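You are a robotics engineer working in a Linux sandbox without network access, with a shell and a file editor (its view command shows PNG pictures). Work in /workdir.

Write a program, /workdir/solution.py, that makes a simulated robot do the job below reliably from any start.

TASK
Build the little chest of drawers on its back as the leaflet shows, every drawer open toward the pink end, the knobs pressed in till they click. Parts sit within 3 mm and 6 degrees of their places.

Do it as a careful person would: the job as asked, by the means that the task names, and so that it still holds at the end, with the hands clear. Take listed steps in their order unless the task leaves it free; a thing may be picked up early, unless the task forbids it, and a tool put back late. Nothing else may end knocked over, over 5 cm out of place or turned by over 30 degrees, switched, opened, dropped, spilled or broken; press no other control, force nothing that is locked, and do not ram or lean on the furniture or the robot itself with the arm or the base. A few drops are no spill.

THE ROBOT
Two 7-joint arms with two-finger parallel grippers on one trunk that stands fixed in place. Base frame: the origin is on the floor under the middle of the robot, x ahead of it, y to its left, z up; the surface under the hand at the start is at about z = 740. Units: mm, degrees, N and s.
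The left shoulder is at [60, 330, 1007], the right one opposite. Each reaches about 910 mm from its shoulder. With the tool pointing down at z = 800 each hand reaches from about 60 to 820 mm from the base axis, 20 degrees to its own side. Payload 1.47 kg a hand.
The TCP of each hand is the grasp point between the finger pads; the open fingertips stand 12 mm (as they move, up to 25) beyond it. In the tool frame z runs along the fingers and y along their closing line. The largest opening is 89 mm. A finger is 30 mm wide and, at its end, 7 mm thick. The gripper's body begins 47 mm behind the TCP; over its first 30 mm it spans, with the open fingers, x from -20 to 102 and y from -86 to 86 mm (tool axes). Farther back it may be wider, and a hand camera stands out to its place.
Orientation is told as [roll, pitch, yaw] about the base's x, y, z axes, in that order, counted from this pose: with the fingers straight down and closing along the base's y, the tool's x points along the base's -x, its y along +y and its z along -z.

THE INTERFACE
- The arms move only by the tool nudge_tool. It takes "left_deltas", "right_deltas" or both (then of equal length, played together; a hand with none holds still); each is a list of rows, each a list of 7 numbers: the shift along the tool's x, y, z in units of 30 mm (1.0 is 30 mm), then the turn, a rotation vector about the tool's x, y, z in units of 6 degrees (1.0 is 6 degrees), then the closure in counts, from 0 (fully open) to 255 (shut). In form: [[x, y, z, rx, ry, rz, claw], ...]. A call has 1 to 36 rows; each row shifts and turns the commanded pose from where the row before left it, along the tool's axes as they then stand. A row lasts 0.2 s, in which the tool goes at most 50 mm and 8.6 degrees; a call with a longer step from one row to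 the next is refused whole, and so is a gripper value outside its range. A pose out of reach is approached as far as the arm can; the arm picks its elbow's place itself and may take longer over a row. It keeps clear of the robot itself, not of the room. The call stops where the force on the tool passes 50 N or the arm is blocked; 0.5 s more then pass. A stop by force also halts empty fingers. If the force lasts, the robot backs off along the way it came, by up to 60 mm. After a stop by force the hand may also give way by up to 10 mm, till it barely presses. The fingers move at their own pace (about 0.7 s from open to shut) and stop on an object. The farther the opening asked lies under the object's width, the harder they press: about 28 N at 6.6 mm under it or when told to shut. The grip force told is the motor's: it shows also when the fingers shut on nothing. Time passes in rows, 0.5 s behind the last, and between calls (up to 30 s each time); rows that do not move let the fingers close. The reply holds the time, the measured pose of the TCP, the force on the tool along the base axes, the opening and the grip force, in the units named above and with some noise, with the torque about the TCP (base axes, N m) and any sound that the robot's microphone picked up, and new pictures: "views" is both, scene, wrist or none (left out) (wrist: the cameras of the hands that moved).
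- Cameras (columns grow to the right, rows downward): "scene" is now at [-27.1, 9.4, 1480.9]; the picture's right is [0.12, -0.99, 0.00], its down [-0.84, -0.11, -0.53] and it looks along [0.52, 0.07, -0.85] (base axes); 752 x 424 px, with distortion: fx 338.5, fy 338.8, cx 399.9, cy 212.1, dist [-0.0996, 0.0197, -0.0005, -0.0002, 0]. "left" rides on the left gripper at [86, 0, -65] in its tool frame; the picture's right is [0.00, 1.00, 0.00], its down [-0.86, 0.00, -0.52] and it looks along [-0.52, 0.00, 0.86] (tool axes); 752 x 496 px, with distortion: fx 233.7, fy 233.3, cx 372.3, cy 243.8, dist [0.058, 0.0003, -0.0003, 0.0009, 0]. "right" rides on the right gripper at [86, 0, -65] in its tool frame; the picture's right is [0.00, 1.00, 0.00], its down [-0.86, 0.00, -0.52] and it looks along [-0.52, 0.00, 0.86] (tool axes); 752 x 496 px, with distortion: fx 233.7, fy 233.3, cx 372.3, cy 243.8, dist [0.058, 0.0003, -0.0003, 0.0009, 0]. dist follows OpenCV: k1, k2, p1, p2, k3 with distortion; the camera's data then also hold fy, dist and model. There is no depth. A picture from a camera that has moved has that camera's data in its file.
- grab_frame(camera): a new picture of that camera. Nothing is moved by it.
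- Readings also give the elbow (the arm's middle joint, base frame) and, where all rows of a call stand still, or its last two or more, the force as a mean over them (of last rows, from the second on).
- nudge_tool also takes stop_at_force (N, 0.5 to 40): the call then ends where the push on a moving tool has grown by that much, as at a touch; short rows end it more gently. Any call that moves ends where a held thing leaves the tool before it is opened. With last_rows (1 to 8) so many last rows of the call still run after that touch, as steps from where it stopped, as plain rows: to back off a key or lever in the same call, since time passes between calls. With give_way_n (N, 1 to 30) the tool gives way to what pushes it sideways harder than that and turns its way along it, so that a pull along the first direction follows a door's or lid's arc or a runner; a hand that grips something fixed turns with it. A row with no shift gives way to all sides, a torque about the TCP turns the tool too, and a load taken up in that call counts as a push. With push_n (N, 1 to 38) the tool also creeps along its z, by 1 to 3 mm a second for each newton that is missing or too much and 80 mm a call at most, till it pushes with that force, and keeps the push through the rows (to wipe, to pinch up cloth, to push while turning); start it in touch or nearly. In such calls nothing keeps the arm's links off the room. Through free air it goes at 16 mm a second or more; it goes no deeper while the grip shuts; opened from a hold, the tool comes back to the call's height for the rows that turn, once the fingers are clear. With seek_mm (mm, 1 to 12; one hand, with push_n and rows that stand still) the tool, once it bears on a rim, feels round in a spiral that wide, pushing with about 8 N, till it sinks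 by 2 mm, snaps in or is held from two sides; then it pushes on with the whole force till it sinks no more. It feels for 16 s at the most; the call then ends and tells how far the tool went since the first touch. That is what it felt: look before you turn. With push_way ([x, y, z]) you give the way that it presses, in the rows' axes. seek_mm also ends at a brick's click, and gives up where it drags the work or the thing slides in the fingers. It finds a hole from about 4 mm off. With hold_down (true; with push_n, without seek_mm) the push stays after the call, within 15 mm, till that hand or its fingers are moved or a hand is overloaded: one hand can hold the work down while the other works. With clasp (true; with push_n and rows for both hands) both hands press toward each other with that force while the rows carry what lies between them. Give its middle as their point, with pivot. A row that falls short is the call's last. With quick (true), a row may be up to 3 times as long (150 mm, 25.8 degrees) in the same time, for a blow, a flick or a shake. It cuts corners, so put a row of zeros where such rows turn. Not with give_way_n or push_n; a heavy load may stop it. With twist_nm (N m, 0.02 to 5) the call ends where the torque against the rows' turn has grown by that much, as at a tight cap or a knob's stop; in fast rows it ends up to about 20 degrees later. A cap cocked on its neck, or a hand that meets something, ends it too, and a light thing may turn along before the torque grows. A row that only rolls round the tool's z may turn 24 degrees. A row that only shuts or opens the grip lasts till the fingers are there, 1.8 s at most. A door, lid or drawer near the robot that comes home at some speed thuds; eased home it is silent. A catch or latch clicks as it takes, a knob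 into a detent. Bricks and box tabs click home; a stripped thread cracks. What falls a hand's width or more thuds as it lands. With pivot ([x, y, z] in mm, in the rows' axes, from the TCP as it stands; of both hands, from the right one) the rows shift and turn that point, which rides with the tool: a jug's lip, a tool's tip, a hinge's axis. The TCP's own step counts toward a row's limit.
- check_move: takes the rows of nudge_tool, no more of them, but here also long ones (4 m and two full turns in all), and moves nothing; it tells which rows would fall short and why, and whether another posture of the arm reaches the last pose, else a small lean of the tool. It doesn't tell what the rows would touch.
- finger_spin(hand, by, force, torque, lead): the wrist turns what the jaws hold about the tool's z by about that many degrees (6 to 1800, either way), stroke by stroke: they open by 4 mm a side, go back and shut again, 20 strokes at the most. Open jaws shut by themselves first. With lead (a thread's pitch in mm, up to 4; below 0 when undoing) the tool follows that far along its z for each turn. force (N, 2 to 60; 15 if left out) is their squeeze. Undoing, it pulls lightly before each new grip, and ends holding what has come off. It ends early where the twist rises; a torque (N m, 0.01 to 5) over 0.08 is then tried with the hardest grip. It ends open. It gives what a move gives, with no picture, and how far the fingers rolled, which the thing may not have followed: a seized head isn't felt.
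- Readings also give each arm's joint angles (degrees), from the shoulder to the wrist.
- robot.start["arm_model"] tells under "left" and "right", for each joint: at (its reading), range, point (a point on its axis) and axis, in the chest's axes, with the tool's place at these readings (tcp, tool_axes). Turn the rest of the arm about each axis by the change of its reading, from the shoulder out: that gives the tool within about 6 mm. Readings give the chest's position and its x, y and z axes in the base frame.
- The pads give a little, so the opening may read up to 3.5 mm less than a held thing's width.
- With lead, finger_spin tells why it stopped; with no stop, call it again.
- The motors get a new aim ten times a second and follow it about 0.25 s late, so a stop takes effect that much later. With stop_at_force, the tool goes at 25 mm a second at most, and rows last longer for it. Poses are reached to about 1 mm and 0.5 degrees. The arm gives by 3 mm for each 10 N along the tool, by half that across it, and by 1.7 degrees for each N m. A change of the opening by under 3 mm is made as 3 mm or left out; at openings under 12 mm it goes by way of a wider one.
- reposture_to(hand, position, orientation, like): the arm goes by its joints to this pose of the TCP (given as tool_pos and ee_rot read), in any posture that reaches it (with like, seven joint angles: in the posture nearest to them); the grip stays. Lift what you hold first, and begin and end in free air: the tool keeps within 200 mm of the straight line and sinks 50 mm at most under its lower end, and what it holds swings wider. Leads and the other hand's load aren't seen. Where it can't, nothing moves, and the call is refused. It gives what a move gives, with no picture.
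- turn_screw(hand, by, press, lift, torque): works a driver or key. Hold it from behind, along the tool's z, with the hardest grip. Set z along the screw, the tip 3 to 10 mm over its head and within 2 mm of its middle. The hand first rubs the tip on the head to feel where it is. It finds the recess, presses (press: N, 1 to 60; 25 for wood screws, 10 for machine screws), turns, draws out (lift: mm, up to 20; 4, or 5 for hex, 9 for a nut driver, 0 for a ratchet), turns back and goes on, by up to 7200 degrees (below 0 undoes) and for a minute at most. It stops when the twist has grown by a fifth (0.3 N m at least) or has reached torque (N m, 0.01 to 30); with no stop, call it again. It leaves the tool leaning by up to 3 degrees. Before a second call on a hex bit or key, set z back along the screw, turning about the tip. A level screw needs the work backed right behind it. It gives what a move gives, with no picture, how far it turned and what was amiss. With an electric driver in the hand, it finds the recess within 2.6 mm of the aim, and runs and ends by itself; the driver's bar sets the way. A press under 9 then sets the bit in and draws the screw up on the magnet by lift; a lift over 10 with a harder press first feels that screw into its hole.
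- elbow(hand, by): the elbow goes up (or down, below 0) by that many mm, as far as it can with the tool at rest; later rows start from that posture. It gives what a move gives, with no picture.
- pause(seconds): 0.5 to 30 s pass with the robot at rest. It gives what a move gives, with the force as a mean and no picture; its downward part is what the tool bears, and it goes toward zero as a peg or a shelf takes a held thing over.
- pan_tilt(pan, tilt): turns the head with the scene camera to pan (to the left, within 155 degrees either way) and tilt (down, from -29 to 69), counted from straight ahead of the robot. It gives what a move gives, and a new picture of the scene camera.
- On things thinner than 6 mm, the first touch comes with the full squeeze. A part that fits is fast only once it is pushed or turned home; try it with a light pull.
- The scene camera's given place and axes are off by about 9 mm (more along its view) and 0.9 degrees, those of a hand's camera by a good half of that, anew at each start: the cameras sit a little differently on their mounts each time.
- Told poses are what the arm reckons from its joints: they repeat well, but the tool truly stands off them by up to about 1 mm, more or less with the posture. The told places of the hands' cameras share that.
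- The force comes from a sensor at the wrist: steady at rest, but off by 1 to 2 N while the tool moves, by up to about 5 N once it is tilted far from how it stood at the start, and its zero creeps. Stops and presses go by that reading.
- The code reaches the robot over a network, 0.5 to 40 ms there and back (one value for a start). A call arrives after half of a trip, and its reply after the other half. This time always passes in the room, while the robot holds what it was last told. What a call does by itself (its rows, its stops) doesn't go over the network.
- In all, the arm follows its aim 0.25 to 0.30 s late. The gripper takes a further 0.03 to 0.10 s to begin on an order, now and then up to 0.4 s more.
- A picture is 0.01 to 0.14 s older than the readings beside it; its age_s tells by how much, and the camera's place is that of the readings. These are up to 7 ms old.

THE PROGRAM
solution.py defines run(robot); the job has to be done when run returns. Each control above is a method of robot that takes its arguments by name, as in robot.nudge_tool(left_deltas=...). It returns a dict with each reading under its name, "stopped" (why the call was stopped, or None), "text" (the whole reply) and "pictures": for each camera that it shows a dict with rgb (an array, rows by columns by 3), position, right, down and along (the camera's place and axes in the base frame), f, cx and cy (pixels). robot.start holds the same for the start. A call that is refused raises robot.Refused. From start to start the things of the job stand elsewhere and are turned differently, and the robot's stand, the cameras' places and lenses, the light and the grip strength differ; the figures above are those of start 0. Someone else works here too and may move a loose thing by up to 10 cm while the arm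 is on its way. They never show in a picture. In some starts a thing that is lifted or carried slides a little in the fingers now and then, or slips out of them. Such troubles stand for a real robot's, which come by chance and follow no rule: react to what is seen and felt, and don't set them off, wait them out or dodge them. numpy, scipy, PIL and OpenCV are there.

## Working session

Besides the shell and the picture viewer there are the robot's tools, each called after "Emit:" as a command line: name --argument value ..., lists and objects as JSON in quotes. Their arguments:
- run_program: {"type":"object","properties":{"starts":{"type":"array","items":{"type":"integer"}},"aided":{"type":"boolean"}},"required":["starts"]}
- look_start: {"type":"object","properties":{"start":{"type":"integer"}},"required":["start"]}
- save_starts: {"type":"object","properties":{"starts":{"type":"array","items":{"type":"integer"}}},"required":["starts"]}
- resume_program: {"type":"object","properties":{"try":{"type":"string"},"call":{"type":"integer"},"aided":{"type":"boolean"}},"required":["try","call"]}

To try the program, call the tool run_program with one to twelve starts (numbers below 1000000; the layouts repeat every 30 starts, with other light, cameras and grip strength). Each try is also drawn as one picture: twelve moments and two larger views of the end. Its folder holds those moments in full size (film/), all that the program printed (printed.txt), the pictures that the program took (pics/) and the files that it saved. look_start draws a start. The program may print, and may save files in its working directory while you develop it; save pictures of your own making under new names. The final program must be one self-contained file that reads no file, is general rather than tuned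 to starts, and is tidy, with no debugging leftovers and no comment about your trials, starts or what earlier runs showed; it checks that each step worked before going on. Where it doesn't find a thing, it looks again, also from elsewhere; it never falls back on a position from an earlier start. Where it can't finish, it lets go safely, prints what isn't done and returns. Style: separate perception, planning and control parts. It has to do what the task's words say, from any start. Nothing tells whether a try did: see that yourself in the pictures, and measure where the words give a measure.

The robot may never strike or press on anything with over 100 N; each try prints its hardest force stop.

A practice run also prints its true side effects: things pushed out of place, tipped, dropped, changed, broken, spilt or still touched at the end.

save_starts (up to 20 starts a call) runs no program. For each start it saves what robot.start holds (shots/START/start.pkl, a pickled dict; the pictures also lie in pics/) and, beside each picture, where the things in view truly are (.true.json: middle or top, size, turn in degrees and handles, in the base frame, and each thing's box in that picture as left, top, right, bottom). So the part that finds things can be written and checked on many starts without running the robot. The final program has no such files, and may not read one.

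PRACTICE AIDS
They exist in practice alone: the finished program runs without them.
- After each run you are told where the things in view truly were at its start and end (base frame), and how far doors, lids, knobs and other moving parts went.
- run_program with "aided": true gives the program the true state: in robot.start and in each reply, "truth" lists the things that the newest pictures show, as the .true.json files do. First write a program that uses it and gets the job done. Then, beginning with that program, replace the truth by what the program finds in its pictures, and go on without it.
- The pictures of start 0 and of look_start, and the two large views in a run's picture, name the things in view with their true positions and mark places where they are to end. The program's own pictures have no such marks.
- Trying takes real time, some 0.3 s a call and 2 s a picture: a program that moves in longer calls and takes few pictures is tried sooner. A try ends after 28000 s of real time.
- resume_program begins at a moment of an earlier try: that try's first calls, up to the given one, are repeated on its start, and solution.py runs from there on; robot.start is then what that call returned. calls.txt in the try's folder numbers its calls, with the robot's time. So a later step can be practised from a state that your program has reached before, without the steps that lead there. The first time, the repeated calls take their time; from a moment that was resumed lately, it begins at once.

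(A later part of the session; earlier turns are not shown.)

```bash
cd /workdir; cat src/70_control.py src/80_job.py
```

```text
# ======================================================================================
# Control: the robot and its hands
# ======================================================================================


class Failed(Exception):
    """A step did not work out; the message says how."""


class Refused(Failed):
    """The robot refused a call, and nothing moved."""


class Rig:
    """The robot, with its latest readings and the sounds that it has heard."""

    def __init__(self, robot):
        self.robot, self.readings = robot, dict(robot.start)
        self.head, self.sounds = Camera(), []
        self.hands = [Hand(self, "left"), Hand(self, "right")]

    def call(self, control, **arguments):
        try:
            reply = getattr(self.robot, control)(**arguments)
        except self.robot.Refused as refusal:
            raise Refused(f"{control} was refused: {refusal}") from refusal
        self.readings.update(reply)
        self.sounds += re.findall(r"^heard: (.*)", reply.get("text", ""), re.MULTILINE)
        for hand in self.hands:
            if hand.load is not None:
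                hand.load.pose = hand.tool @ hand.grip
        return reply

    @property
    def clicked(self):
        return any("snap" in sound or "click" in sound for sound in self.sounds)

    def screens(self, but=None):
        """Boxes round the arms and hands, which hide what lies behind them."""
        boxes = Boxes()
        for hand in self.hands:
            if hand is not but:
                balls = hand.arm.body(hand.joints)[1][0]
                boxes += Boxes([pose(b) for b in balls], np.tile(ARM_BALLS[:, 4:], 3))
                boxes += hand_shape(round(hand.opening)).boxes.moved(hand.tool).grown(10)
        return boxes

    def first_pictures(self):
        pictures = self.robot.start["pictures"]
        return [Picture(pictures["scene"], self.head, screens=self.screens())] + [
            hand.picture(pictures[hand.side]) for hand in self.hands]

    def overview(self, pan=None, tilt=None):
        """A picture of the scene camera, after turning the head if that is asked."""
        reply = self.call("grab_frame", camera="scene") if pan is None else self.call("pan_tilt", pan=pan, tilt=tilt)
        return Picture(reply["pictures"]["scene"], self.head, screens=self.screens())


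class Hand:
    """One arm with its gripper and camera. `aim` is the commanded pose, `grip` the load's pose in the tool's axes."""

    def __init__(self, rig, side):
        self.rig, self.side = rig, side
        chest = pose(rig.readings["chest position"], np.array(rig.readings["chest axes"]).T)
        self.arm = Arm(rig.readings["arm_model"][side], chest)
        self.camera = Camera()
        self.aim = self.tool
        self.claw = 0.0
        self.load = self.grip = None

    def _reading(self, name):
        return np.array(self.rig.readings[f"{self.side}_{name}"], float)

    @property
    def tool(self):
        axes = Rotation.from_euler("xyz", self._reading("ee_rot"), degrees=True).as_matrix()
        return pose(self._reading("tool_pos"), axes @ HAND_DOWN)

    @property
    def joints(self):
        return self._reading("joint angles")

    @property
    def opening(self):
        return float(self._reading("opening"))

    @property
    def force(self):
        return self._reading("force")

    @property
    def cargo(self):
        return None if self.load is None else (self.load, self.grip)

    def height_over(self, frame):
        return self.tool[2, 3] - frame[2, 3]

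    def _play(self, rows, **options):
        rows = [[float(v) for v in row] + [float(self.claw)] for row in rows]
        reply = self.rig.call("nudge_tool", **{f"{self.side}_deltas": rows}, **options)
        if reply["stopped"]:
            self.aim = self.tool
        return reply

    def move(self, *targets, step=25.0, rest=0, **options):
        """Goes straight from pose to pose. Gives the reason if it was stopped on the way."""
        rows, frames = [], [self.aim]
        for target in targets:
            start = frames[-1]
            way, swing = target[:3, 3] - start[:3, 3], rotation_vector(inverse(start) @ target)
            count = max(1, math.ceil(np.linalg.norm(way) / step), math.ceil(np.linalg.norm(swing) / 6))
            for k in range(1, count + 1):
                rows.append([*(way @ frames[-1][:3, :3] / count / 30), *(swing / count / 6)])
                frames.append(pose(start[:3, 3] + way * k / count, start[:3, :3] @ rotation(swing * k / count)))
        rows += [[0] * 6] * rest
        for first in range(0, len(rows), 36):
            stopped = self._play(rows[first:first + 36], **options)["stopped"]
            if stopped:
                self.aim = self._aim_after_stop(stopped, frames)
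                return stopped
        self.aim = frames[-1]
        return None

    def go(self, target, **options):
        """A move through free air."""
        stopped = self.move(target, **options)
        if stopped:
            raise Failed(f"the {self.side} hand was stopped: {stopped}")

    def corrected(self, target):
        """The aim that turns the tool as the target is turned, given how it now stands off its aim."""
        return rigid(pose(target[:3, 3], (target @ inverse(self.tool) @ self.aim)[:3, :3]))

    def hold(self, thing, grip):
        self.load, self.grip, thing.pose = thing, rigid(grip), self.tool @ rigid(grip)

    def _aim_after_stop(self, reason, frames):
        tool = self.tool
        if "row's line" not in reason:
            return tool
        options = []
        for start, end in zip(frames, frames[1:]):
            way = end[:3, 3] - start[:3, 3]
            share = np.clip((tool[:3, 3] - start[:3, 3]) @ way / max(way @ way, 1e-9), 0, 1)
            options.append(pose(start[:3, 3] + share * way, end[:3, :3]))
        return min(options, key=lambda frame: gap(frame, tool)[0])

    def press(self, force, rows=3, along=np.zeros(3), **options):
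        """Creeps down until it pushes with that force, and keeps the push while it slides along."""
        count, down = math.ceil(np.linalg.norm(along) / 2), [float(v) for v in -self.aim[2, :3]]
        steps = [[0] * 6] * rows + [[*(along @ self.aim[:3, :3] / count / 30), 0, 0, 0] for _ in range(count)]
        for first in range(0, len(steps), 36):
            if self._play(steps[first:first + 36], push_n=force, push_way=down, **options)["stopped"]:
                break
        self.aim = self.tool if options or count else raised(self.aim, self.height_over(self.aim))

    def set_opening(self, opening):
        self.claw = float(np.clip(255 * (1 - opening / WIDEST), 0, 255))
        self._play([[0] * 6])

    def reposture(self, joints, target=None):
        target = self.arm.body(joints)[0][0] if target is None else target
        angles = roll_pitch_yaw(target[:3, :3] @ HAND_DOWN)
        reply = self.rig.call("reposture_to", hand=self.side, position=[float(v) for v in target[:3, 3]],
                              orientation=[float(v) for v in angles], like=[float(v) for v in joints])
        self.aim = self.tool if reply["stopped"] else target
        return reply["stopped"]

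    def picture(self, data):
        own = (finger_boxes(self.opening) + PALM).grown(1.0).moved(self.tool)
        return Picture(data, self.camera, self.tool, own + self.rig.screens(but=self))

    def look(self):
        """A picture of the hand's camera, taken with the arm at rest."""
        pictures = self._play([[0] * 6], views="wrist")["pictures"]
        return self.picture(pictures.get(self.side) or self.rig.call("grab_frame", camera=self.side)["pictures"][self.side])

# ======================================================================================
# Control: getting about and looking
# ======================================================================================


class Scout:
    """Takes the hands from place to place and gathers the pictures that keep the world up to date."""

    def __init__(self, rig, world, motion):
        self.rig, self.world, self.motion, self.tracker = rig, world, motion, Tracker(world)

    def _drive(self, hand, joints, tool=None):
        for attempt in range(3):
            route = self.motion.route(hand, joints, attempt)
            if route is None:
                break
            try:
                for stop in route:
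                    stopped = hand.reposture(stop, tool if stop is route[-1] else None)
                    if stopped:
                        raise Failed(f"the {hand.side} arm was stopped on its way: {stopped}")
                return
            except Refused:
                continue
        raise Failed(f"the {hand.side} arm has no free way")

    def park(self, hand):
        if np.abs(hand.joints - self.motion.parking[hand])[3:].max() > 10 or gap(
                hand.tool, hand.arm.body(self.motion.parking[hand])[0][0])[0] > 20:
            self._drive(hand, self.motion.parking[hand])

    def travel(self, hand, tool, then=(), alone=True):
        """Brings the tool to a pose, in a posture that leads straight on to the further poses."""
        joints, _ = self.motion.stance(hand, [tool, *then], hand.opening, hand.cargo)
        if joints is None:
            raise Failed(f"the {hand.side} hand can't get there")
        if alone:
            self.park(self.motion.other(hand))
        self._drive(hand, joints, tool)

    def view(self, hand, point, yaw, height, slant=0.3):
        """A list with a picture of that point; it is empty if the hand can't get there."""
        tool = self.motion.lookout(hand, point, yaw, height, slant)
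        if tool is None:
            return []
        self.travel(hand, tool)
        if hand.load is None and hand.opening < WIDEST - 3:
            hand.set_opening(WIDEST)
        return [hand.look()]

    def close_views(self, point, yaws, height, slant=0.3):
        """Pictures by the nearer empty hand; the yaws are counted from looking back toward its shoulder."""
        hand = min(self.rig.hands, key=lambda h: (h.load is not None, np.linalg.norm(h.arm.shoulder - point)))
        away = point - hand.arm.shoulder
        ahead = math.degrees(math.atan2(away[1], away[0])) + 180
        return [picture for yaw in yaws for picture in self.view(hand, point, ahead + yaw, height, slant)]

    def watch(self, hand, board):
        """Brings the hand to where it sees the board in the other hand from the side. Tells whether it got there."""
        joints = self.motion.side_view(hand, board)
        if joints is None or self.motion.route(hand, joints) is None:
            return False
        hand.set_opening(WIDEST)
        self._drive(hand, joints)
        return True

    def overview(self):
        for hand in self.rig.hands:
            self.park(hand)
        return self.rig.overview(5, 54)

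    def _measure_room(self, pictures, margin):
        self.world.extent, fixtures = measure_room(pictures)
        if self.world.extent is None:
            raise Failed("the table was not seen")
        self.world.fixtures = fixtures.grown(margin)

    def survey(self):
        """Finds the room and the parts, and calibrates the cameras on the drawers."""
        world, tracker, (left, right) = self.world, self.tracker, self.rig.hands
        self._measure_room(self.rig.first_pictures(), 25)
        for hand in self.rig.hands:
            waiting = tool_down(290, hand.arm.shoulder[1] * 0.97, TABLE + 350, math.copysign(90, hand.arm.shoulder[1]))
            joints = self.motion.stance(hand, [waiting])[0]
            self.motion.parking[hand] = hand.joints if joints is None else joints
        scene = self.overview()
        frame_parts, drawers = world.find("back") + world.find("sleeve"), world.find("drawer")
        coloured = [t for t in drawers if t.colour != "white"]
        for thing in frame_parts + coloured:
            tracker.glimpse(thing, [scene])

        def middle(things):
            table = np.array([np.mean(world.extent[:2]), 0, TABLE])
            return np.mean([t.middle for t in things if not t.lost] or [table], 0)

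        back, sleeve, group = middle(frame_parts[:1]), middle(frame_parts[1:]), middle(coloured)
        rack = (rack_spots([scene], world, world.solids().grown(5)) or [sleeve])[0]
        rounds = {left: [((sleeve + rack) / 2, 100, 230), (group + (0, 40, 0), 45, 170), (group + (0, 40, 0), 180, 210),
                         (group + (0, 40, 0), -90, 160), (back, -90, 220)],
                  right: [(group, -90, 170), (group + (200, 0, 0), -40, 220), (group + (60, 0, 0), 180, 210),
                          (group, 90, 160), ((back + group) / 2 + (150, 0, 0), 130, 220)]}
        pictures = [p for hand, views in rounds.items() for view in views for p in self.view(hand, *view)]
        for thing in coloured:
            tracker.glimpse(thing, pictures)
        calibrate_on_holes(pictures + [scene], [t for t in coloured if not t.lost])
        self._measure_room(pictures, 0)
        for thing in coloured + frame_parts + [t for t in drawers if t not in coloured]:
            if thing.lost or not tracker.follow(thing, pictures):
                thing.lost = True
                tracker.seek(thing, pictures, [UPRIGHT])
        calibrate_on_holes(pictures + [scene], [t for t in drawers if not t.lost])
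        tracker.seek_in_rack(world.loose(*DIVIDERS), pictures)
        for thing in world.find("knob"):
            tracker.seek(thing, pictures, RESTS["knob"][:1])
        world.clutter = Clutter(pictures, world)

    def survey_knobs(self):
        """Looks closely at the knobs and at what lies round them."""
        knobs, pictures = [t for t in self.world.loose("knob") if not t.lost], []
        for yaw in (60, -60):
            looked = []
            for knob in sorted(knobs, key=lambda t: t.middle[1] * yaw):
                if all(np.linalg.norm(knob.middle - point) > 90 for point in looked):
                    looked.append(np.mean([t.middle for t in knobs if np.linalg.norm(t.middle - knob.middle) < 120], 0))
                    pictures += self.close_views(looked[-1], [yaw], 100)
        for knob in knobs:
            knob.lost = not self.tracker.follow(knob, pictures)
        self.world.clutter.add(pictures, self.world)

    def _stations(self, thing):
        """Where to look for a lost thing: where it was last, where the head sees its like, and all over the table."""
        if thing.pose[2, 3] > 0:
            yield thing.middle
        for _, frame in self.tracker.candidates(thing, [self.overview()], tries=2)[:2]:
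            yield apply(frame, thing.shape.middle)
        x0, _, y0, y1 = self.world.extent
        for y, x in itertools.product(np.linspace(y1 - 130, max(y0, -500) + 100, 4), (x0 + 130, x0 + 380)):
            yield np.array([x, y, TABLE])

    def _found_in(self, thing, pictures, near, reach):
        if thing.place is not None:
            return self.tracker.seek(thing, pictures)
        if thing.kind in DIVIDERS and self.world.rack.lost:
            unseen = [t for t in self.world.loose(*DIVIDERS) if t.lost]
            if self.tracker.seek_in_rack(unseen or [thing], pictures):
                return True
        return self.tracker.seek_anyhow(thing, pictures, near, reach)

    def look_for(self, thing):
        """Finds a lost thing, and makes sure of it from closer by."""
        for point in self._stations(thing):
            pictures = self.close_views(point, (60, -60, 170), 220, 0.6)
            if len(pictures) > 1 and self._found_in(thing, pictures, point, 190):
                closer = self.close_views(thing.middle, (-100, 80), thing.skin[:, 2].max() - TABLE + 110, 0.5)
                if self._found_in(thing, closer + pictures[:2], thing.middle, 30):
                    for other in self.world.loose(*ENTRY) + [self.world.base]:
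                        if other is not thing and not other.lost and np.linalg.norm(other.middle - thing.middle) < 170:
                            self.tracker.follow(other, closer + pictures)
                    return
            thing.lost = True
        thing.troubles += 2
        raise Failed(f"the {thing} was not found")
```

```bash
cd /workdir; cat src/85_fitter.py src/90_job.py
```

```text
# ======================================================================================
# Control: taking parts and building them in
# ======================================================================================


def spiral(count, pitch):
    """Offsets on the table's plane that start at zero and spread out evenly."""
    return [turn(z=137.5 * k)[:3, 0] * pitch * math.sqrt(max(k - 1, 0)) for k in range(count)]


class Fitter:
    """Carries out a move, and checks each step of it."""

    def __init__(self, scout):
        self.scout, self.rig, self.world, self.tracker = scout, scout.rig, scout.world, scout.tracker

    def _find_again(self, thing, picture):
        """Refines the pose of the thing about to be taken; a move planned for another pose is given up."""
        before = thing.pose
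        if not self.tracker.follow(thing, [picture]):
            thing.lost = True
            raise Failed(f"the {thing} is not where it was")
        distance, angle = gap(before, thing.pose)
        if distance > 8 or angle > 20:
            raise Failed(f"the {thing} lies otherwise than thought")

    @staticmethod
    def _shut_on(hand, thing, grip):
        hand.set_opening(grip.width - 7)
        if abs(hand.opening - grip.width + 1) > 3.5 or hand.opening < 0.8:
            raise Failed(f"the fingers shut to {hand.opening:.1f} mm on the {thing}")
        hand.hold(thing, centred(inverse(hand.tool) @ thing.pose, inverse(grip.tool)))

    def take(self, move):
        thing, hand, grip = move.thing, move.hand, move.grip
        self.scout.travel(hand, backed(thing.pose @ grip.tool, HOVER), [thing.pose @ grip.tool])
        hand.set_opening(grip.opening)
        self._find_again(thing, hand.look())
        clear = min(fingertip(grip.width) + 8 - apply(inverse(grip.tool), thing.shape.skin)[:, 2].min(), HOVER - 5)
        hand.go(backed(thing.pose @ grip.tool, clear), step=12)
        picture = hand.look()
        if thing.kind != "knob" or sample(picture.open_pixels(Boxes()), picture.project(thing.skin)).mean() > 0.8:
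            self._find_again(thing, picture)
        tool = thing.pose @ grip.tool
        hand.go(backed(tool, clear - 3))
        try:
            if hand.move(tool, step=3, stop_at_force=4) and (inverse(tool) @ hand.tool)[2, 3] < -2:
                raise Failed(f"the fingers met something on their way round the {thing}")
            if grip.bears:
                hand.go(backed(tool, -4), step=2)
            self._shut_on(hand, thing, grip)
        except Failed:
            thing.missed.append(grip)
            thing.lost = True
            hand.set_opening(grip.opening)
            hand.move(backed(hand.aim, clear), step=8)
            raise
        hand.go(raised(hand.aim, 25), step=5)
        hand.go(raised(hand.aim, 90))
        self._check_hold(move)

    @staticmethod
    def _holds(move):
        return move.hand.opening > max(move.grip.width - 5, 0.8)

    def _check_hold(self, move):
        if not self._holds(move):
            move.hand.load, move.thing.lost = None, True
            raise Failed(f"the {move.thing} slipped out")

    def _measure_hold(self, move):
        """Sees how the part sits between the pads. Gives the pictures, the holding hand's first."""
        hand = move.hand
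        pictures = [hand.look()] + ([self.scout.motion.other(hand).look()] if move.watched else [])
        self._check_hold(move)
        hand.hold(move.thing, inverse(pictures[0].tool) @ self.tracker.held_pose(move.thing, pictures, hand.opening))
        return pictures

    @staticmethod
    def _let_go(hand, grip):
        hand.set_opening(grip.width + 9)
        hand.load = None

    def set_down(self, move):
        thing, hand = move.thing, move.hand
        tool = move.spot @ move.grip.tool
        self.scout.travel(hand, raised(tool, 35), [tool])
        if not move.grip.bears:
            self._measure_hold(move)
            tool = move.spot @ inverse(hand.grip)
            hand.go(raised(tool, 33))
        hand.move(raised(tool, 6), step=5, stop_at_force=5)
        hand.move(raised(tool, -2), step=1.5, stop_at_force=3)
        self._check_hold(move)
        self._let_go(hand, move.grip)
        thing.pose = move.spot
        hand.go(backed(hand.aim, 25), step=8)
        hand.go(raised(hand.aim, HOVER))
        thing.lost = thing.skin[:, 2].min() > TABLE + 1 or not self.tracker.follow(thing, [hand.look()])
        thing.troubles += 1

    def drag(self, move):
        """Sets the fingertips on the part and draws it along. It is then looked for anew."""
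        thing, hand = move.thing, move.hand
        tool, way = thing.pose @ move.grip.tool, move.spot @ inverse(thing.pose)
        self.scout.travel(hand, raised(tool, HOVER), [way @ tool])
        hand.set_opening(move.grip.opening)
        hand.go(raised(tool, 15), step=10)
        hand.move(raised(tool, -4), step=1.5, stop_at_force=2)
        hand.press(8, rows=6, along=way[:3, 3])
        hand.go(raised(hand.aim, HOVER), step=15)
        thing.pose, thing.lost, thing.missed = move.spot, True, []
        thing.troubles += 1

    def hand_over(self, move):
        """Passes the part to the other hand; the move is then that hand's."""
        thing, giver, taker, second = move.thing, move.hand, self.scout.motion.other(move.hand), move.second
        self.scout.travel(giver, move.spot @ move.grip.tool, [backed(move.spot @ move.grip.tool, HOVER)])
        self._measure_hold(move)
        tool = thing.pose @ second.tool
        taker.set_opening(second.opening + 4)
        self.scout.travel(taker, backed(tool, HOVER), [tool], alone=False)
        move.watched = move.grip.width < 10
        self._measure_hold(move)
        tool = thing.pose @ second.tool
        try:
            taker.go(backed(tool, 30), step=10)
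            if taker.move(tool, step=4, stop_at_force=4) and (inverse(tool) @ taker.tool)[2, 3] < -3:
                raise Failed(f"the {taker.side} hand met something on its way round the {thing}")
            self._shut_on(taker, thing, second)
        except Failed:
            taker.set_opening(second.opening + 4)
            taker.move(backed(taker.aim, HOVER), step=10)
            raise
        self._let_go(giver, move.grip)
        move.hand, move.grip = taker, second
        giver.go(backed(giver.aim, HOVER), step=10)
        move.watched = second.width < 10
        self._measure_hold(move)

    def _follow_chest(self, pictures):
        if not self.tracker.follow_chest(pictures):
            self.world.base.lost = True
            raise Failed("the chest is not where it was")

    def _aim_at_seat(self, move):
        """Measures the held part and the chest in the same pictures. Gives the tool's pose with the part in its seat."""
        pictures = self._measure_hold(move)
        self._follow_chest(pictures)
        return self.tracker.opening_for(move.thing, move.place, pictures[0]) @ inverse(move.hand.grip)

    def _line_up(self, move, tool, dodge):
        """Brings the part to just over the chest, in line with its seat. Gives the tool's pose with the part seated."""
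        hand, entry = move.hand, ENTRY[move.thing.kind]
        hand.go(raised(tool, entry + 5), step=10, rest=1)
        tool = pose(dodge) @ hand.corrected(self._aim_at_seat(move))
        hand.go(raised(tool, entry + 2), rest=1)
        return tool

    def _lower(self, move, tool):
        """Lowers a part that has entered the chest, easing it past what it catches on. Tells whether it is far enough in.

        A drawer goes only so far that it slides home when it is let go."""
        hand, short = move.hand, move.grip.short
        for k, dodge in enumerate(spiral(4 if move.thing.kind in DIVIDERS else 10, 0.6)[1:]):
            aim = pose(dodge) @ tool
            if k:
                hand.go(raised(aim, hand.height_over(tool) + 3))
            if not hand.move(raised(aim, short + 4), step=3, stop_at_force=5):
                hand.move(raised(aim, short or -1.5), step=1.5, stop_at_force=6)
            self._check_hold(move)
            if hand.height_over(tool) < (0.55 * DEPTH if short else 2):
                return True
        return False

    def _slide_in(self, move, tool):
        """Lowers the part into its seat. Where it meets a rim, it is lifted and lined up anew, a little to one side."""
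        hand, entry, jams = move.hand, ENTRY[move.thing.kind], 0
        for dodge in spiral(16, 0.55):
            tool = self._line_up(move, tool, dodge)
            hand.move(raised(tool, entry - 4), step=1, stop_at_force=3)
            if hand.height_over(tool) < entry - 3:
                if self._lower(move, tool):
                    return
                jams += 1
            if jams > 3:
                break
        raise Failed(f"the {move.thing} does not go in")

    def _click_in(self, move, tool):
        """Feels the knob's peg into its hole and presses on it. Tells whether it clicked."""
        hand = move.hand
        for reach in (3, 4, 5, 7):
            tool = self._line_up(move, tool, (0, 0, 0))
            self.rig.sounds.clear()
            hand.move(raised(tool, -1), step=1, stop_at_force=3)
            hand.press(15, seek_mm=reach)
            inside = hand.height_over(tool) < 3.5
            if inside and not self.rig.clicked:
                hand.press(26, rows=8)
            if inside or self.rig.clicked:
                return self.rig.clicked
            hand.go(raised(hand.aim, 5))
        raise Failed("the knob does not find its hole")

    def press_home(self, thing):
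        """Presses on a built-in part with the shut fingertips. One that is then not at its height counts as lost."""
        knob = thing.kind == "knob"
        aside = (0, 0) if knob else FITTING[thing.kind][0].tool[:2, 3]
        top = apply(self.world.seat(thing.place), (*aside, thing.shape.skin[:, 2].max()))
        hand, tool = self.scout.motion.toucher(top)
        self.scout.travel(hand, raised(tool, HOVER), [tool])
        hand.set_opening(0)
        hand.go(raised(tool, 10 if knob else 35), step=10)
        hand.move(raised(tool, -1), step=2, stop_at_force=4)
        self.rig.sounds.clear()
        hand.press(37 if knob else 12, rows=12)
        hand.press(2, rows=6)
        height = hand.height_over(tool)
        hand.go(raised(hand.aim, HOVER))
        if abs(height) > 2.2 and not (knob and self.rig.clicked):
            thing.place, thing.lost, thing.pose = None, True, raised(thing.pose, max(height, 0))
            raise Failed(f"the {thing} is not home")

    def _check_seated(self, thing, pictures):
        height = self.tracker.height_over_seat(thing, pictures)
        if height is None and thing.kind in ("drawer", "knob"):
            thing.place, thing.lost = None, True
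            raise Failed(f"the {thing} is not in its place")
        if height is None or height > 2:
            self.press_home(thing)

    def build_in(self, move):
        thing, hand = move.thing, move.hand
        tool = self.world.seat(move.place) @ move.grip.tool
        self.scout.travel(hand, raised(tool, ENTRY[thing.kind] + 40), [raised(tool, move.grip.short)])
        self._check_hold(move)
        move.watched = thing.kind in DIVIDERS and self.scout.watch(self.scout.motion.other(hand), thing)
        tool = self._aim_at_seat(move)
        clicked = self._click_in(move, tool) if thing.kind == "knob" else self._slide_in(move, tool)
        self._check_hold(move)
        self._let_go(hand, move.grip)
        thing.place, thing.pose = move.place, self.world.seat(move.place)
        hand.go(raised(hand.aim, 25), step=8)
        hand.go(raised(hand.aim, 45))
        if not clicked:
            picture = hand.look()
            self.tracker.follow_chest([picture])
            self._check_seated(thing, [picture])
            if thing.kind == "knob":
                self.press_home(thing)

    def adopt(self, thing):
        """Counts a part that was found in a free place of the chest as built in, and presses it home."""
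        place = self.world.place_reached(thing)
        if place is not None:
            thing.place, thing.pose = place, self.world.seat(place)
            self.press_home(thing)

    def inspect(self, *kinds):
        """Looks at the chest from two sides, and presses home the parts of these kinds that stand proud."""
        pictures = self.scout.close_views(self.world.base.middle, (80, -80), 170, 0.45)
        self._follow_chest(pictures)
        for thing in self.world.chest:
            if thing.kind in kinds:
                self._check_seated(thing, pictures)

    def carry_out(self, move):
        if move.hand.load is None and move.action != "drag":
            self.take(move)
        {"build in": self.build_in, "set down": self.set_down, "hand over": self.hand_over, "drag": self.drag}[move.action](move)

    def withdraw(self, move):
        """After a failure: sees whether the part is still held, and raises the hands that are low."""
        if move.hand.load is not None:
            move.hand.set_opening(move.grip.width - 7)
            if not self._holds(move):
                move.hand.load, move.thing.lost = None, True
        for hand in self.rig.hands:
            height = TABLE + 150 - hand.tool[2, 3]
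            if height > 5:
                hand.move(raised(hand.aim, min(height, 20)), step=5)
                hand.move(raised(hand.aim, max(height - 20, 0)), step=15)

# ======================================================================================
# The job
# ======================================================================================

PATIENCE = 12    # so many steps may fail with one part before it is given up


class Job:
    """Builds the parts in, in the leaflet's order."""

    def __init__(self, robot):
        self.rig, self.world = Rig(robot), World()
        motion = MotionPlanner(self.world, self.rig.hands)
        self.planner, self.scout = MovePlanner(self.world, motion), Scout(self.rig, self.world, motion)
        self.fitter, self.move, self.concern = Fitter(self.scout), None, None

    @property
    def _held(self):
        return self.move.hand.load if self.move else None

    def _plan(self, things):
        """The next move. A part that has given trouble may be in the others' way, so it is tried first."""
        if self._held:
            return self.planner.onward(self._held, self.move.hand, self.move.grip) or \
                self.planner.putting_away(self._held, self.move.hand, self.move.grip)
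        known = [t for t in things if not t.lost]
        return self.planner.next_move([t for t in known if 0 < t.troubles < 3]) or self.planner.next_move(known)

    def _step(self, things):
        """One search or one move. `concern` is the thing that a failure counts against."""
        missing = [t for t in things if t.lost and (t.troubles < 3 or all(other.lost for other in things))]
        if self.world.base.lost:
            self.concern = self.world.base
            self.scout.look_for(self.concern)
        elif missing and not self._held:
            self.concern = missing[0]
            self.scout.look_for(self.concern)
            self.fitter.adopt(self.concern)
        else:
            self.concern = self._held or min((t for t in things if not t.lost), key=lambda t: t.troubles)
            move = self._plan(things)
            if move is None:
                self.concern.lost = not self._held
                raise Failed(f"no hand can bring the {self.concern} to its place")
            self.move, self.concern = move, move.thing
            self.fitter.carry_out(move)

    def _stage(self, kind):
        """Builds in all parts of one kind and inspects the chest. Tells whether that is done."""
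        kinds = ["knob"] if kind == "knob" else list(ENTRY)
        while self.world.base.troubles < PATIENCE and (not self._held or self._held.troubles < PATIENCE):
            earliest = next((parts for parts in map(self.world.loose, ENTRY) if parts), [])
            pending = earliest if earliest and list(ENTRY).index(earliest[0].kind) <= list(ENTRY).index(kind) else []
            things = [t for t in pending if t.troubles < PATIENCE]
            if pending and not things:
                return False
            try:
                if things or self.world.base.lost:
                    self._step(things)
                else:
                    self.concern = self.world.base
                    self.fitter.inspect(*kinds)
                    return True
            except Failed:
                self.concern.troubles += 1
                if self.move:
                    self.fitter.withdraw(self.move)
        return False

    def build(self):
        """Tells whether the chest is complete."""
        self.scout.survey()
        for kind in ENTRY:
            if kind == "knob":
                self.scout.survey_knobs()
            if not self._stage(kind):
                return False
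        return True

    def clear_away(self):
        """Sets down what is still held, and takes the hands away."""
        if self._held:
            move = self.planner.putting_away(self._held, self.move.hand, self.move.grip)
            if move:
                self.fitter.set_down(move)
        for hand in self.scout.motion.parking:
            self.scout.park(hand)


def run(robot):
    job, complete = Job(robot), False
    try:
        complete = job.build()
    except Failed as failure:
        print("Stopped:", failure)
    try:
        job.clear_away()
    except Failed as failure:
        print("The hands may not be clear:", failure)
    if complete:
        print("The chest is built.")
    else:
        print("Not built in:", ", ".join(str(t) for t in job.world.loose(*ENTRY)) or "nothing, but the last check failed")
```

```bash
cd /workdir; cat dev/mk.sh dev/x_log.py dev/xs.py dev/xi.py dev/lg.sh dev/sum.sh dev/edit.py dev/pv.py; ls dev; cat /tmp/t1.py /tmp/r2.py
```

```text
#!/bin/bash
# dev build; mk.sh [run key] builds for resuming there and prints the call to resume at
cd /workdir
if [ -n "$1" ]; then
c=$(python3 -c "
import pickle
t=pickle.load(open('runs/$1/state.pkl','rb'))['states'][$2]['readings']['time_s']
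print(min((abs(float(l.split()[1])-t),int(l.split()[0])) for l in open('runs/$1/calls.txt') if l.split()[0].isdigit())[1])")
echo "RESUME=('$1',$2,$c)" > dev/x_resume.py; echo call $c; ./build.sh dev/x_resume.py dev/x_common.py dev/x_log.py "${@:3}"; else ./build.sh dev/x_common.py dev/x_log.py "${@:3}"; fi

import time as _time, traceback as _tb
_out=open('dev.txt','w');_state={'rig':None,'n':0,'truth':None,'job':None};SNAP=[]
def note(*a):
    r=_state['rig'];_out.write('%4d %4.0fs cpu%4.0f p%-3d '%(_state['n'],r.readings['time_s'] if r else 0,_time.process_time(),len(LOG)-1)+' '.join(str(x) for x in a)+'\n');_out.flush()
def vec(F): return np.r_[F[:3,3],rotation_vector(F)]
def short(s): return None if not s else s[:75]
_call=Rig.call
def call(self,control,**k):
    _state['rig']=self;_state['n']+=1
    try: r=_call(self,control,**k)
    except Failed as e: _state['n']-=1;note('REFUSED',str(e)[25:90],k.get('hand') and self.readings[k['hand']+'_joint angles'],np.round(k.get('like',0)),np.round(k.get('position',0)),np.round(k.get('orientation',0)));raise
    t=r.get('truth')
    if t: _state['truth']=t['things'] if isinstance(t,dict) else t
    h=re.findall(r"^heard: (.*)",r.get('text',''),re.M)
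    if h: note('HEARD',h)
    if r.get('stopped') and 'as much as was asked' not in r['stopped']: note('STOP',control,r['stopped'][:160])
    return r
Rig.call=call
def terr(thing,F=None):
    F=thing.pose if F is None else F
    try: c=[t for t in truth_things(_state['truth'] or []) if t.kind==thing.kind and t.colour==thing.colour]
    except Exception: return ''
    if not c: return ''
    m=apply(F,thing.shape.middle);t=min(c,key=lambda t:np.linalg.norm(t.middle-m))
    return 'terr %s %.1f'%(m-t.middle,wrap(yaw_of(F)-yaw_of(t.pose),360 if thing.kind=='drawer' else 180) if thing.kind!='knob' else gap(F,t.pose)[1])
def wrapm(cls,name,fmt,before=None):
    f=getattr(cls,name)
    def g(self,*a,**k):
        b=before(self,*a,**k) if before else None
        r=f(self,*a,**k)
        s=fmt(self,r,b,*a,**k)
        if s: note(s)
        return r
    setattr(cls,name,g)
def snap(tag):
    j=_state['job'];SNAP.append((len(LOG)-1,tag,[(t.kind,t.colour,t.pose.copy(),t.place,t.lost) for t in j.world.things]))
_fit0=Tracker._fit
def _fit1(self,*a,**k):
    r=_fit0(self,*a,**k);_state['merit']=r[1];return r
Tracker._fit=_fit1
wrapm(Tracker,'follow',lambda s,r,b,t,p:(snap('follow'),f'follow {t} {r} m{_state["merit"]:.2f} d{gap(b,t.pose)[0]:.1f}/{gap(b,t.pose)[1]:.1f} {terr(t)} {_state.pop("uneven","")}')[1],lambda s,t,p:t.pose.copy())
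wrapm(Tracker,'seek',lambda s,r,b,t,*a:(snap('seek'),f'seek {t} {r} {t.middle} up{t.pose[2,:3]} {terr(t)}')[1])
wrapm(Tracker,'held_pose',lambda s,r,b,t,p,o:(snap('held'),f'held{len(p)} {t} d{vec(shift(z=-15)@inverse(p[0].tool)@r@inverse(b)@p[0].tool@shift(z=15))} {terr(t,r)}')[1],lambda s,t,p,o:t.pose.copy())
wrapm(Tracker,'height_over_seat',lambda s,r,b,t,p:f'height {t} {r}')
def _pl(s,r,b,t,*a):
    if r is None: return 'PLAN none' if t else None
    G=GRIPS[r.thing.kind]
    return f'PLAN {r.action} {r.thing} {r.thing.middle} {r.hand.side} g{G.index(r.grip) if r.grip in G else "-"} c{r.cost:.1f} '+(f'place {r.place[:2,3]} {yaw_of(r.place):.0f}' if r.place is not None else f'spot {r.spot[:3,3]}')+(f' HANDOVER g{G.index(r.second)}' if r.second else '')
wrapm(MovePlanner,'next_move',_pl);wrapm(MovePlanner,'onward',_pl)
_ff=Tracker._fit_freely
def _ff1(self,*a):
    r=_ff(self,*a);_state.setdefault('free',[]).append(round(float(r[1]),2));return r
Tracker._fit_freely=_ff1
wrapm(Tracker,'seek_anyhow',lambda s,r,b,t,p,n,re:(snap('anyhow'),f'anyhow {t} {r} {t.middle} up{t.pose[2,:3]} {terr(t)} P{[x.index for x in p]} near{n.round()} {_state.pop("free",0)}')[1])
_fu=face_unevenness
def face_unevenness(p,F,side,sc):
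    r=_fu(p,F,side,sc)
    if r is not None: _state.setdefault('uneven',set()).add(round(r,3))
    return r
def _mv(s,r,b,*t,**k):
    if 'stop_at_force' in k: return f'  guard {k["stop_at_force"]} {"stop" if r else "free"} err{err(s,t[-1])} F{s.force}'
wrapm(Hand,'move',_mv)
wrapm(Hand,'press',lambda s,r,b,f,**k:f'  press {f} {k} d{s.tool[:3,3]-b} F{s.force}',lambda s,*a,**k:s.tool[:3,3])
wrapm(Hand,'set_opening',lambda s,r,b,o:f'  shut {s.opening} g{s._reading("finger_force")}' if o<b-3 and (o==0 or s._reading('finger_force')>3) else None,lambda s,o:s.opening)
wrapm(Scout,'travel',lambda s,r,b,h,t,*a,**k:f'  at {h.side} {t[:3,3].round()} q{h.joints.round()}' if a else None)
_cal=calibrate_on_holes
def calibrate_on_holes(p,d):
    r=_cal(p,d);note('calibrated',r,[vec(c.correction) for c in dict.fromkeys(x.camera for x in p)]);return r
_F=Failed.__init__
def _Fi(self,m):
    _F(self,m)
    if not isinstance(self,Refused): note('FAILED',m[:200]);snap('failed')
Failed.__init__=_Fi
_J=Job.__init__
def _Ji(self,robot): _J(self,robot);_state['job']=self
Job.__init__=_Ji
STATES={}
def cams_of(j): return dict(scene=j.rig.head,left=j.rig.hands[0].camera,right=j.rig.hands[1].camera)
def save_state(j):
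    w=j.world;m=j.scout.motion
    STATES[_state['n']]=dict(things=[(t.kind,t.colour,t.pose.copy(),t.place,t.lost) for t in w.things],cams={k:(c.correction,c.table_colour) for k,c in cams_of(j).items()},
        hands=[(h.aim,h.claw,m.parking[h]) for h in j.rig.hands],nviews=len(w.clutter.views),readings={k:v for k,v in j.rig.readings.items() if k not in('pictures','truth')})
def plain_views(j):
    names={c:k for k,c in cams_of(j).items()}
    return [(dict(rgb=p.rgb,position=p.told[:3,3],right=p.told[:3,0],down=p.told[:3,1],along=p.told[:3,2],f=p.focal[0],fy=p.focal[1],cx=p.centre[0],cy=p.centre[1],dist=p.dist),names[p.camera],np.packbits(m>0)) for p,m in (j.world.clutter.views if j.world.clutter else [])]
_st=Job._step
def _step(self,*a,**k):
    if all(h.load is None for h in self.rig.hands): save_state(self);note('STATE',_state['n'])
    return _st(self,*a,**k)
Job._step=_step
if 'RESUME' in globals():
    _S=pickle.load(open(f'/workdir/runs/{RESUME[0]}/state.pkl','rb'));_R=_S['states'][RESUME[1]];_state['n']=RESUME[2]
    _Ri=Rig.__init__
    def _Ri2(self,robot):
        class W:
            start=_R['readings'];Refused=robot.Refused
            def __getattr__(s,k): return getattr(robot,k)
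        _Ri(self,W());_state['rig']=self
    Rig.__init__=_Ri2
    def _restore(self):
        j=_state['job'];w=j.world;cams=cams_of(j)
        for t,(k,c,F,pl,lost) in zip(w.things,_R['things']): t.pose,t.place,t.lost=F,pl,lost
        if len(_R['things'])<len(w.things):
            D=[F for k,c,F,pl,lost in _S['states'][min(_S['states'])]['things'] if k in DIVIDERS];w.rack.pose=flat_pose(*np.mean(D,0)[:2,3],TABLE,yaw_of(D[0]));w.rack.lost=False
        w.extent=_S['extent'];w.fixtures=Boxes(*_S['fixtures'])
        for h,(aim,claw,park) in zip(j.rig.hands,_R['hands']): h.aim,h.claw=aim,claw;self.motion.parking[h]=park
        for k,c in cams.items(): c.correction,c.table_colour=_R['cams'][k]
        w.clutter=Clutter.__new__(Clutter);w.clutter.grid=Grid(2.0);w.clutter.views=[]
        for d,k,m in _S['views'][:_R['nviews']]:
            p=Picture.__new__(Picture);_init(p,d,cams[k]);w.clutter.views.append((p,(m if m.ndim>1 else np.unpackbits(m).reshape(p.rgb.shape[:2])).astype(np.float32)))
        if len(_R['things'])<len(w.things):
            w.clutter.views=[(p,m*(1-p.cover(w.rack.shape.boxes.grown(2.5).moved(w.rack.pose)))) for p,m in w.clutter.views]
        w.clutter.add([],w)
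    Scout.survey=_restore
_stage0=Job._stage
def _stage1(self,kind):
    if 'RESUME' in globals() and not self.world.loose(kind) and not _state.get('began'): return True
    _state['began']=True
    return _stage0(self,kind) and kind!=globals().get('STOP_AFTER')
Job._stage=_stage1
_run=run
def run(robot):
    try: _run(robot)
    except Exception: note(_tb.format_exc());print('EXC',_tb.format_exc()[-300:])
    finally:
        w=_state['job'].world;note('END',[str(t) for t in w.things if t.place is None])
        pickle.dump(dict(states=STATES,views=plain_views(_state['job']),extent=w.extent,fixtures=(w.fixtures.frames,w.fixtures.halves)),open('state.pkl','wb'))
        dump_log(dict(snap=SNAP,extent=w.extent,fixtures=(w.fixtures.frames,w.fixtures.halves),clutter=None if w.clutter is None else w.clutter.field.astype(np.float16)))
STOP_AFTER='cross divider'
DROP={}

# drop injector: DROP = {kind: [lift numbers of that kind]}
_dice=np.random.default_rng(int(_time.time()));_lifts={}
_take=Fitter.take
def _take1(self,move):
    _take(self,move);k=move.thing.kind;_lifts[k]=_lifts.get(k,0)+1
    if _lifts[k] in DROP.get(k,()):
        h=move.hand;w=self.world;T0=h.aim;mo=self.scout.motion
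        goal=(w.seat(move.place)[:3,3] if move.place is not None else move.spot[:3,3])
        for tr in range(20):
            s=_dice.choice([0,_dice.uniform(0,1),_dice.uniform(0,1),1]) if 'SHARE' not in globals() else SHARE
            d=(goal-move.thing.middle)*(1,1,0)*s+np.r_[_dice.normal(0,4,2),_dice.uniform(-30,20)+35*(s>0.05)*(k=='knob')]
            T=pose(T0[:3,3]+d,rotation(_dice.normal(0,1,3)*(6,6,25*s+3))@T0[:3,:3])
            q=mo.stance(h,[T],h.opening,h.cargo)[0]
            if q is not None and mo.room_for_arm(h,q[None],h.opening,h.cargo,True)[0]>8: break
        self.scout._drive(h,q,T);note('INJECT',move.thing,'share %.2f'%s,move.thing.middle)
        h.set_opening(move.grip.width+20);h.move(h.aim,rest=3);h.set_opening(move.grip.width-7)
Fitter.take=_take1
#!/bin/bash
# lg.sh run [from call] [to call] [all]: the log without the routine lines
pat="follow|seek |STATE|calibrated|free err|  at |height "; [ -n "$4" ] && pat="STATE|calibrated|free err|follow (pink|teal|white|long|cross)|height (pink|teal|white|long|cross|sleeve)"
awk -v a=${2:-0} -v b=${3:-99999} '$1>=a && $1<=b' /workdir/runs/$1/dev.txt | grep -vE "$pat" | sed -E 's/ +[0-9]+s cpu +[0-9]+ / /; s/ P\[.*//; s/ +/ /g; s/\[ /[/g; s/ \]/]/g' | head -${N:-70} | cut -c1-150
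#!/bin/bash
# summary of a run number: failures, sounds, end
for d in /workdir/runs/$1_start*; do echo "== $(basename $d)"; grep -E "FAILED|END|Traceback|Error|REFUSED|PLAN none|spot|HEARD.*thud|STOP" $d/dev.txt | grep -v "sank and bears" | cut -c1-${2:-170}; done
def sub(f,a,b,n=1):
    f='/workdir/'+(f if '/' in f else [x for x in __import__('glob').glob('src/*.py',root_dir='/workdir') if x.startswith('src/'+f)][0])
    s=open(f).read();assert s.count(a)>=1,(f,a);assert n==0 or s.count(a)==1,('ambiguous',f,a);open(f,'w').write(s.replace(a,b))
# usage: pv.py run idx[,idx..] [k] [crop x0,y0,x1,y1] [noov]
exec(open('dev/base.py').read())
class Lazy:
    def __init__(s,d):
        s.log,s.ex=pickle.load(open(d+'/log.pkl','rb'));s.files=[];k=0
        files=[(f[:-5],np.array(json.load(open(f))['position'])) for f in sorted(glob.glob(d+'/pics/*.json'),key=lambda f:(int(os.path.basename(f).split('_')[0]),f)) if 'true' not in f]
        for e in s.log:
            c=[i for i,(f,p) in enumerate(files) if np.abs(p-e['position']).max()<.06 and (i>=k or 'pics/000' in f)]
            s.files.append(files[c[0]][0] if c else None);k=max(k,c[0]+1) if c else k
        try: s.cams=list(pickle.load(open(d+'/state.pkl','rb'))['states'].values())[0]['cams']
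        except Exception: s.cams={}
    def __len__(s): return len(s.log)
    def __getitem__(s,i):
        e,f=s.log[i],s.files[i];c=Camera();c.correction=e['correction'];name=f.split('_')[-1]
        if name in s.cams: c.table_colour=s.cams[name][1]
        p=Picture(vt.load(f),c,e['tool'],Boxes(*e['screens']));p.name=name;p.file=f;p.index=i;return p
def open_run(d):
    P=Lazy(d);return P,P.ex
def world_at(ex,i,first=False):
    s=[x for x in ex['snap'] if x[0]<=i];s=s[-1] if not first else [x for x in ex['snap'] if x[0]>=i][0]
    w=World();w.things=[];w.extent=ex['extent'];w.fixtures=Boxes(*ex['fixtures'])
    for k,c,F,pl,lost in s[2]: t=Thing(k,F,c,lost);t.place=pl;w.things.append(t)
    w.rack=(w.find('rack') or [w.rack])[0]
    return w
if __name__=='__main__' and len(sys.argv)>2 and sys.argv[0].endswith('pv.py'):
    P,ex=open_run('runs/'+sys.argv[1]);k=int(sys.argv[3]) if len(sys.argv)>3 else 1;box=[int(v) for v in sys.argv[4].split(',')] if len(sys.argv)>4 and ',' in sys.argv[4] else None;ims=[]
    for i in map(int,sys.argv[2].split(',')):
        w=world_at(ex,i);p=P[i];it=[] if 'noov' in sys.argv else [(t.shape,t.pose,w.solids([t]).grown(-.2)) if t.kind!='knob' else apply(t.pose,[(0,0,0),(0,0,-17.5)]) for t in w.things if not t.lost]
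        ims.append(overlay(p,it,k,box,0.8))
    vt.save('v/a.png',grid(ims,min(len(ims),max(1,1600//ims[0].shape[1]))))
class FR:
    def __init__(s,st): s.start=st
def offline(d,i,first=False):
    P,ex=open_run('runs/'+d);w=world_at(ex,i,first);n=int(d.split('start')[1])%30
    rig=Rig(FR(pickle.load(open(f'shots/{n}/start.pkl','rb'))));mo=MotionPlanner(w,rig.hands)
    if ex['clutter'] is not None: w.clutter=Clutter.__new__(Clutter);w.clutter.grid=Grid(2.0);w.clutter.field=ex['clutter'].astype(np.float32)
    for h in rig.hands: mo.parking[h]=mo.stance(h,[tool_down(290,h.arm.shoulder[1]*.97,TABLE+350,math.copysign(90,h.arm.shoulder[1]))])[0]
    return P,w,mo,MovePlanner(w,mo)
a1.py
a2.py
a3.py
base.py
c1.py
edit.py
g1.py
lg.sh
m1.py
m2.py
m3.py
m4.py
m5.py
mk.sh
p1.py
p2.py
p3.py
p4.py
p5.py
p6.py
p7.py
p8.py
pv.py
sum.sh
t1.py
vt.py
x1.py
x2.py
x_common.py
x_log.py
x_resume.py
xe.py
xi.py
xkin.py
xlib.py
xs.py
exec(open('/workdir/dev/pv.py').read().split("if __name__")[0]+"class FR:"+open('/workdir/dev/pv.py').read().split("class FR:")[1])
for run,i in (('018_start4',25),('023_start4',7),('023_start4',25)):
    P,w,mo,pl=offline(run,i)
    t=w.find('long divider')[0];G=GRIPS[t.kind];t0=time.time();m=pl.next_move([t]);print(time.time()-t0,m.action,m.cost,m.hand.side,G.index(m.grip),m.grip.bears,m.grip.tool[:3,3],m.second and m.second.tool[:3,3],m.spot[:3,3])
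exec(open('/workdir/dev/pv.py').read().split("if __name__")[0])
ims=[]
for run,idx,pt in (('032_start0',[145,146],(500,113,810)),('032_start1',[128,129],(435,157,810)),('032_start2',[115,116,117,136],(570,165,815))):
    P,ex=open_run('runs/'+run)
    for i in idx:
        p=P[i];c=p.project(np.array([pt],float))[0].astype(int);c=np.clip(c,100,(650,395))
        box=[c[0]-100,c[1]-100,c[0]+100,c[1]+100]
        h,w=p.rgb.shape[:2];px=np.stack(np.meshgrid(np.arange(w),np.arange(h)),-1).astype(np.float32)
        m=np.repeat((255*p.painted(px,['brass'])).astype(np.uint8)[...,None],3,2)[box[1]:box[3],box[0]:box[2]]
        ims+=[overlay(p,[],2,box),cv2.resize(m,None,fx=2,fy=2)]
vt.save('v/a.png',grid(ims,4))
```

```bash
cd /workdir; ls runs | tail; ls runs/032_start0 | head; ls runs/032_start0/pics | wc -l; df -h /workdir | tail -1; free -m
```

```text
026_start7
026_start8
027_start6
028_start6
029_start8
030_start8
031_start8
032_start0
032_start1
032_start2
calls.txt
dev.txt
film
film.png
log.pkl
pics
printed.txt
solution.py
state.pkl
448
/dev/vda        252G  3.5G   78G   5% /
               total        used        free      shared  buff/cache   available
Mem:            3984         321        3460          13         422        3663
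Swap:              0           0           0
```

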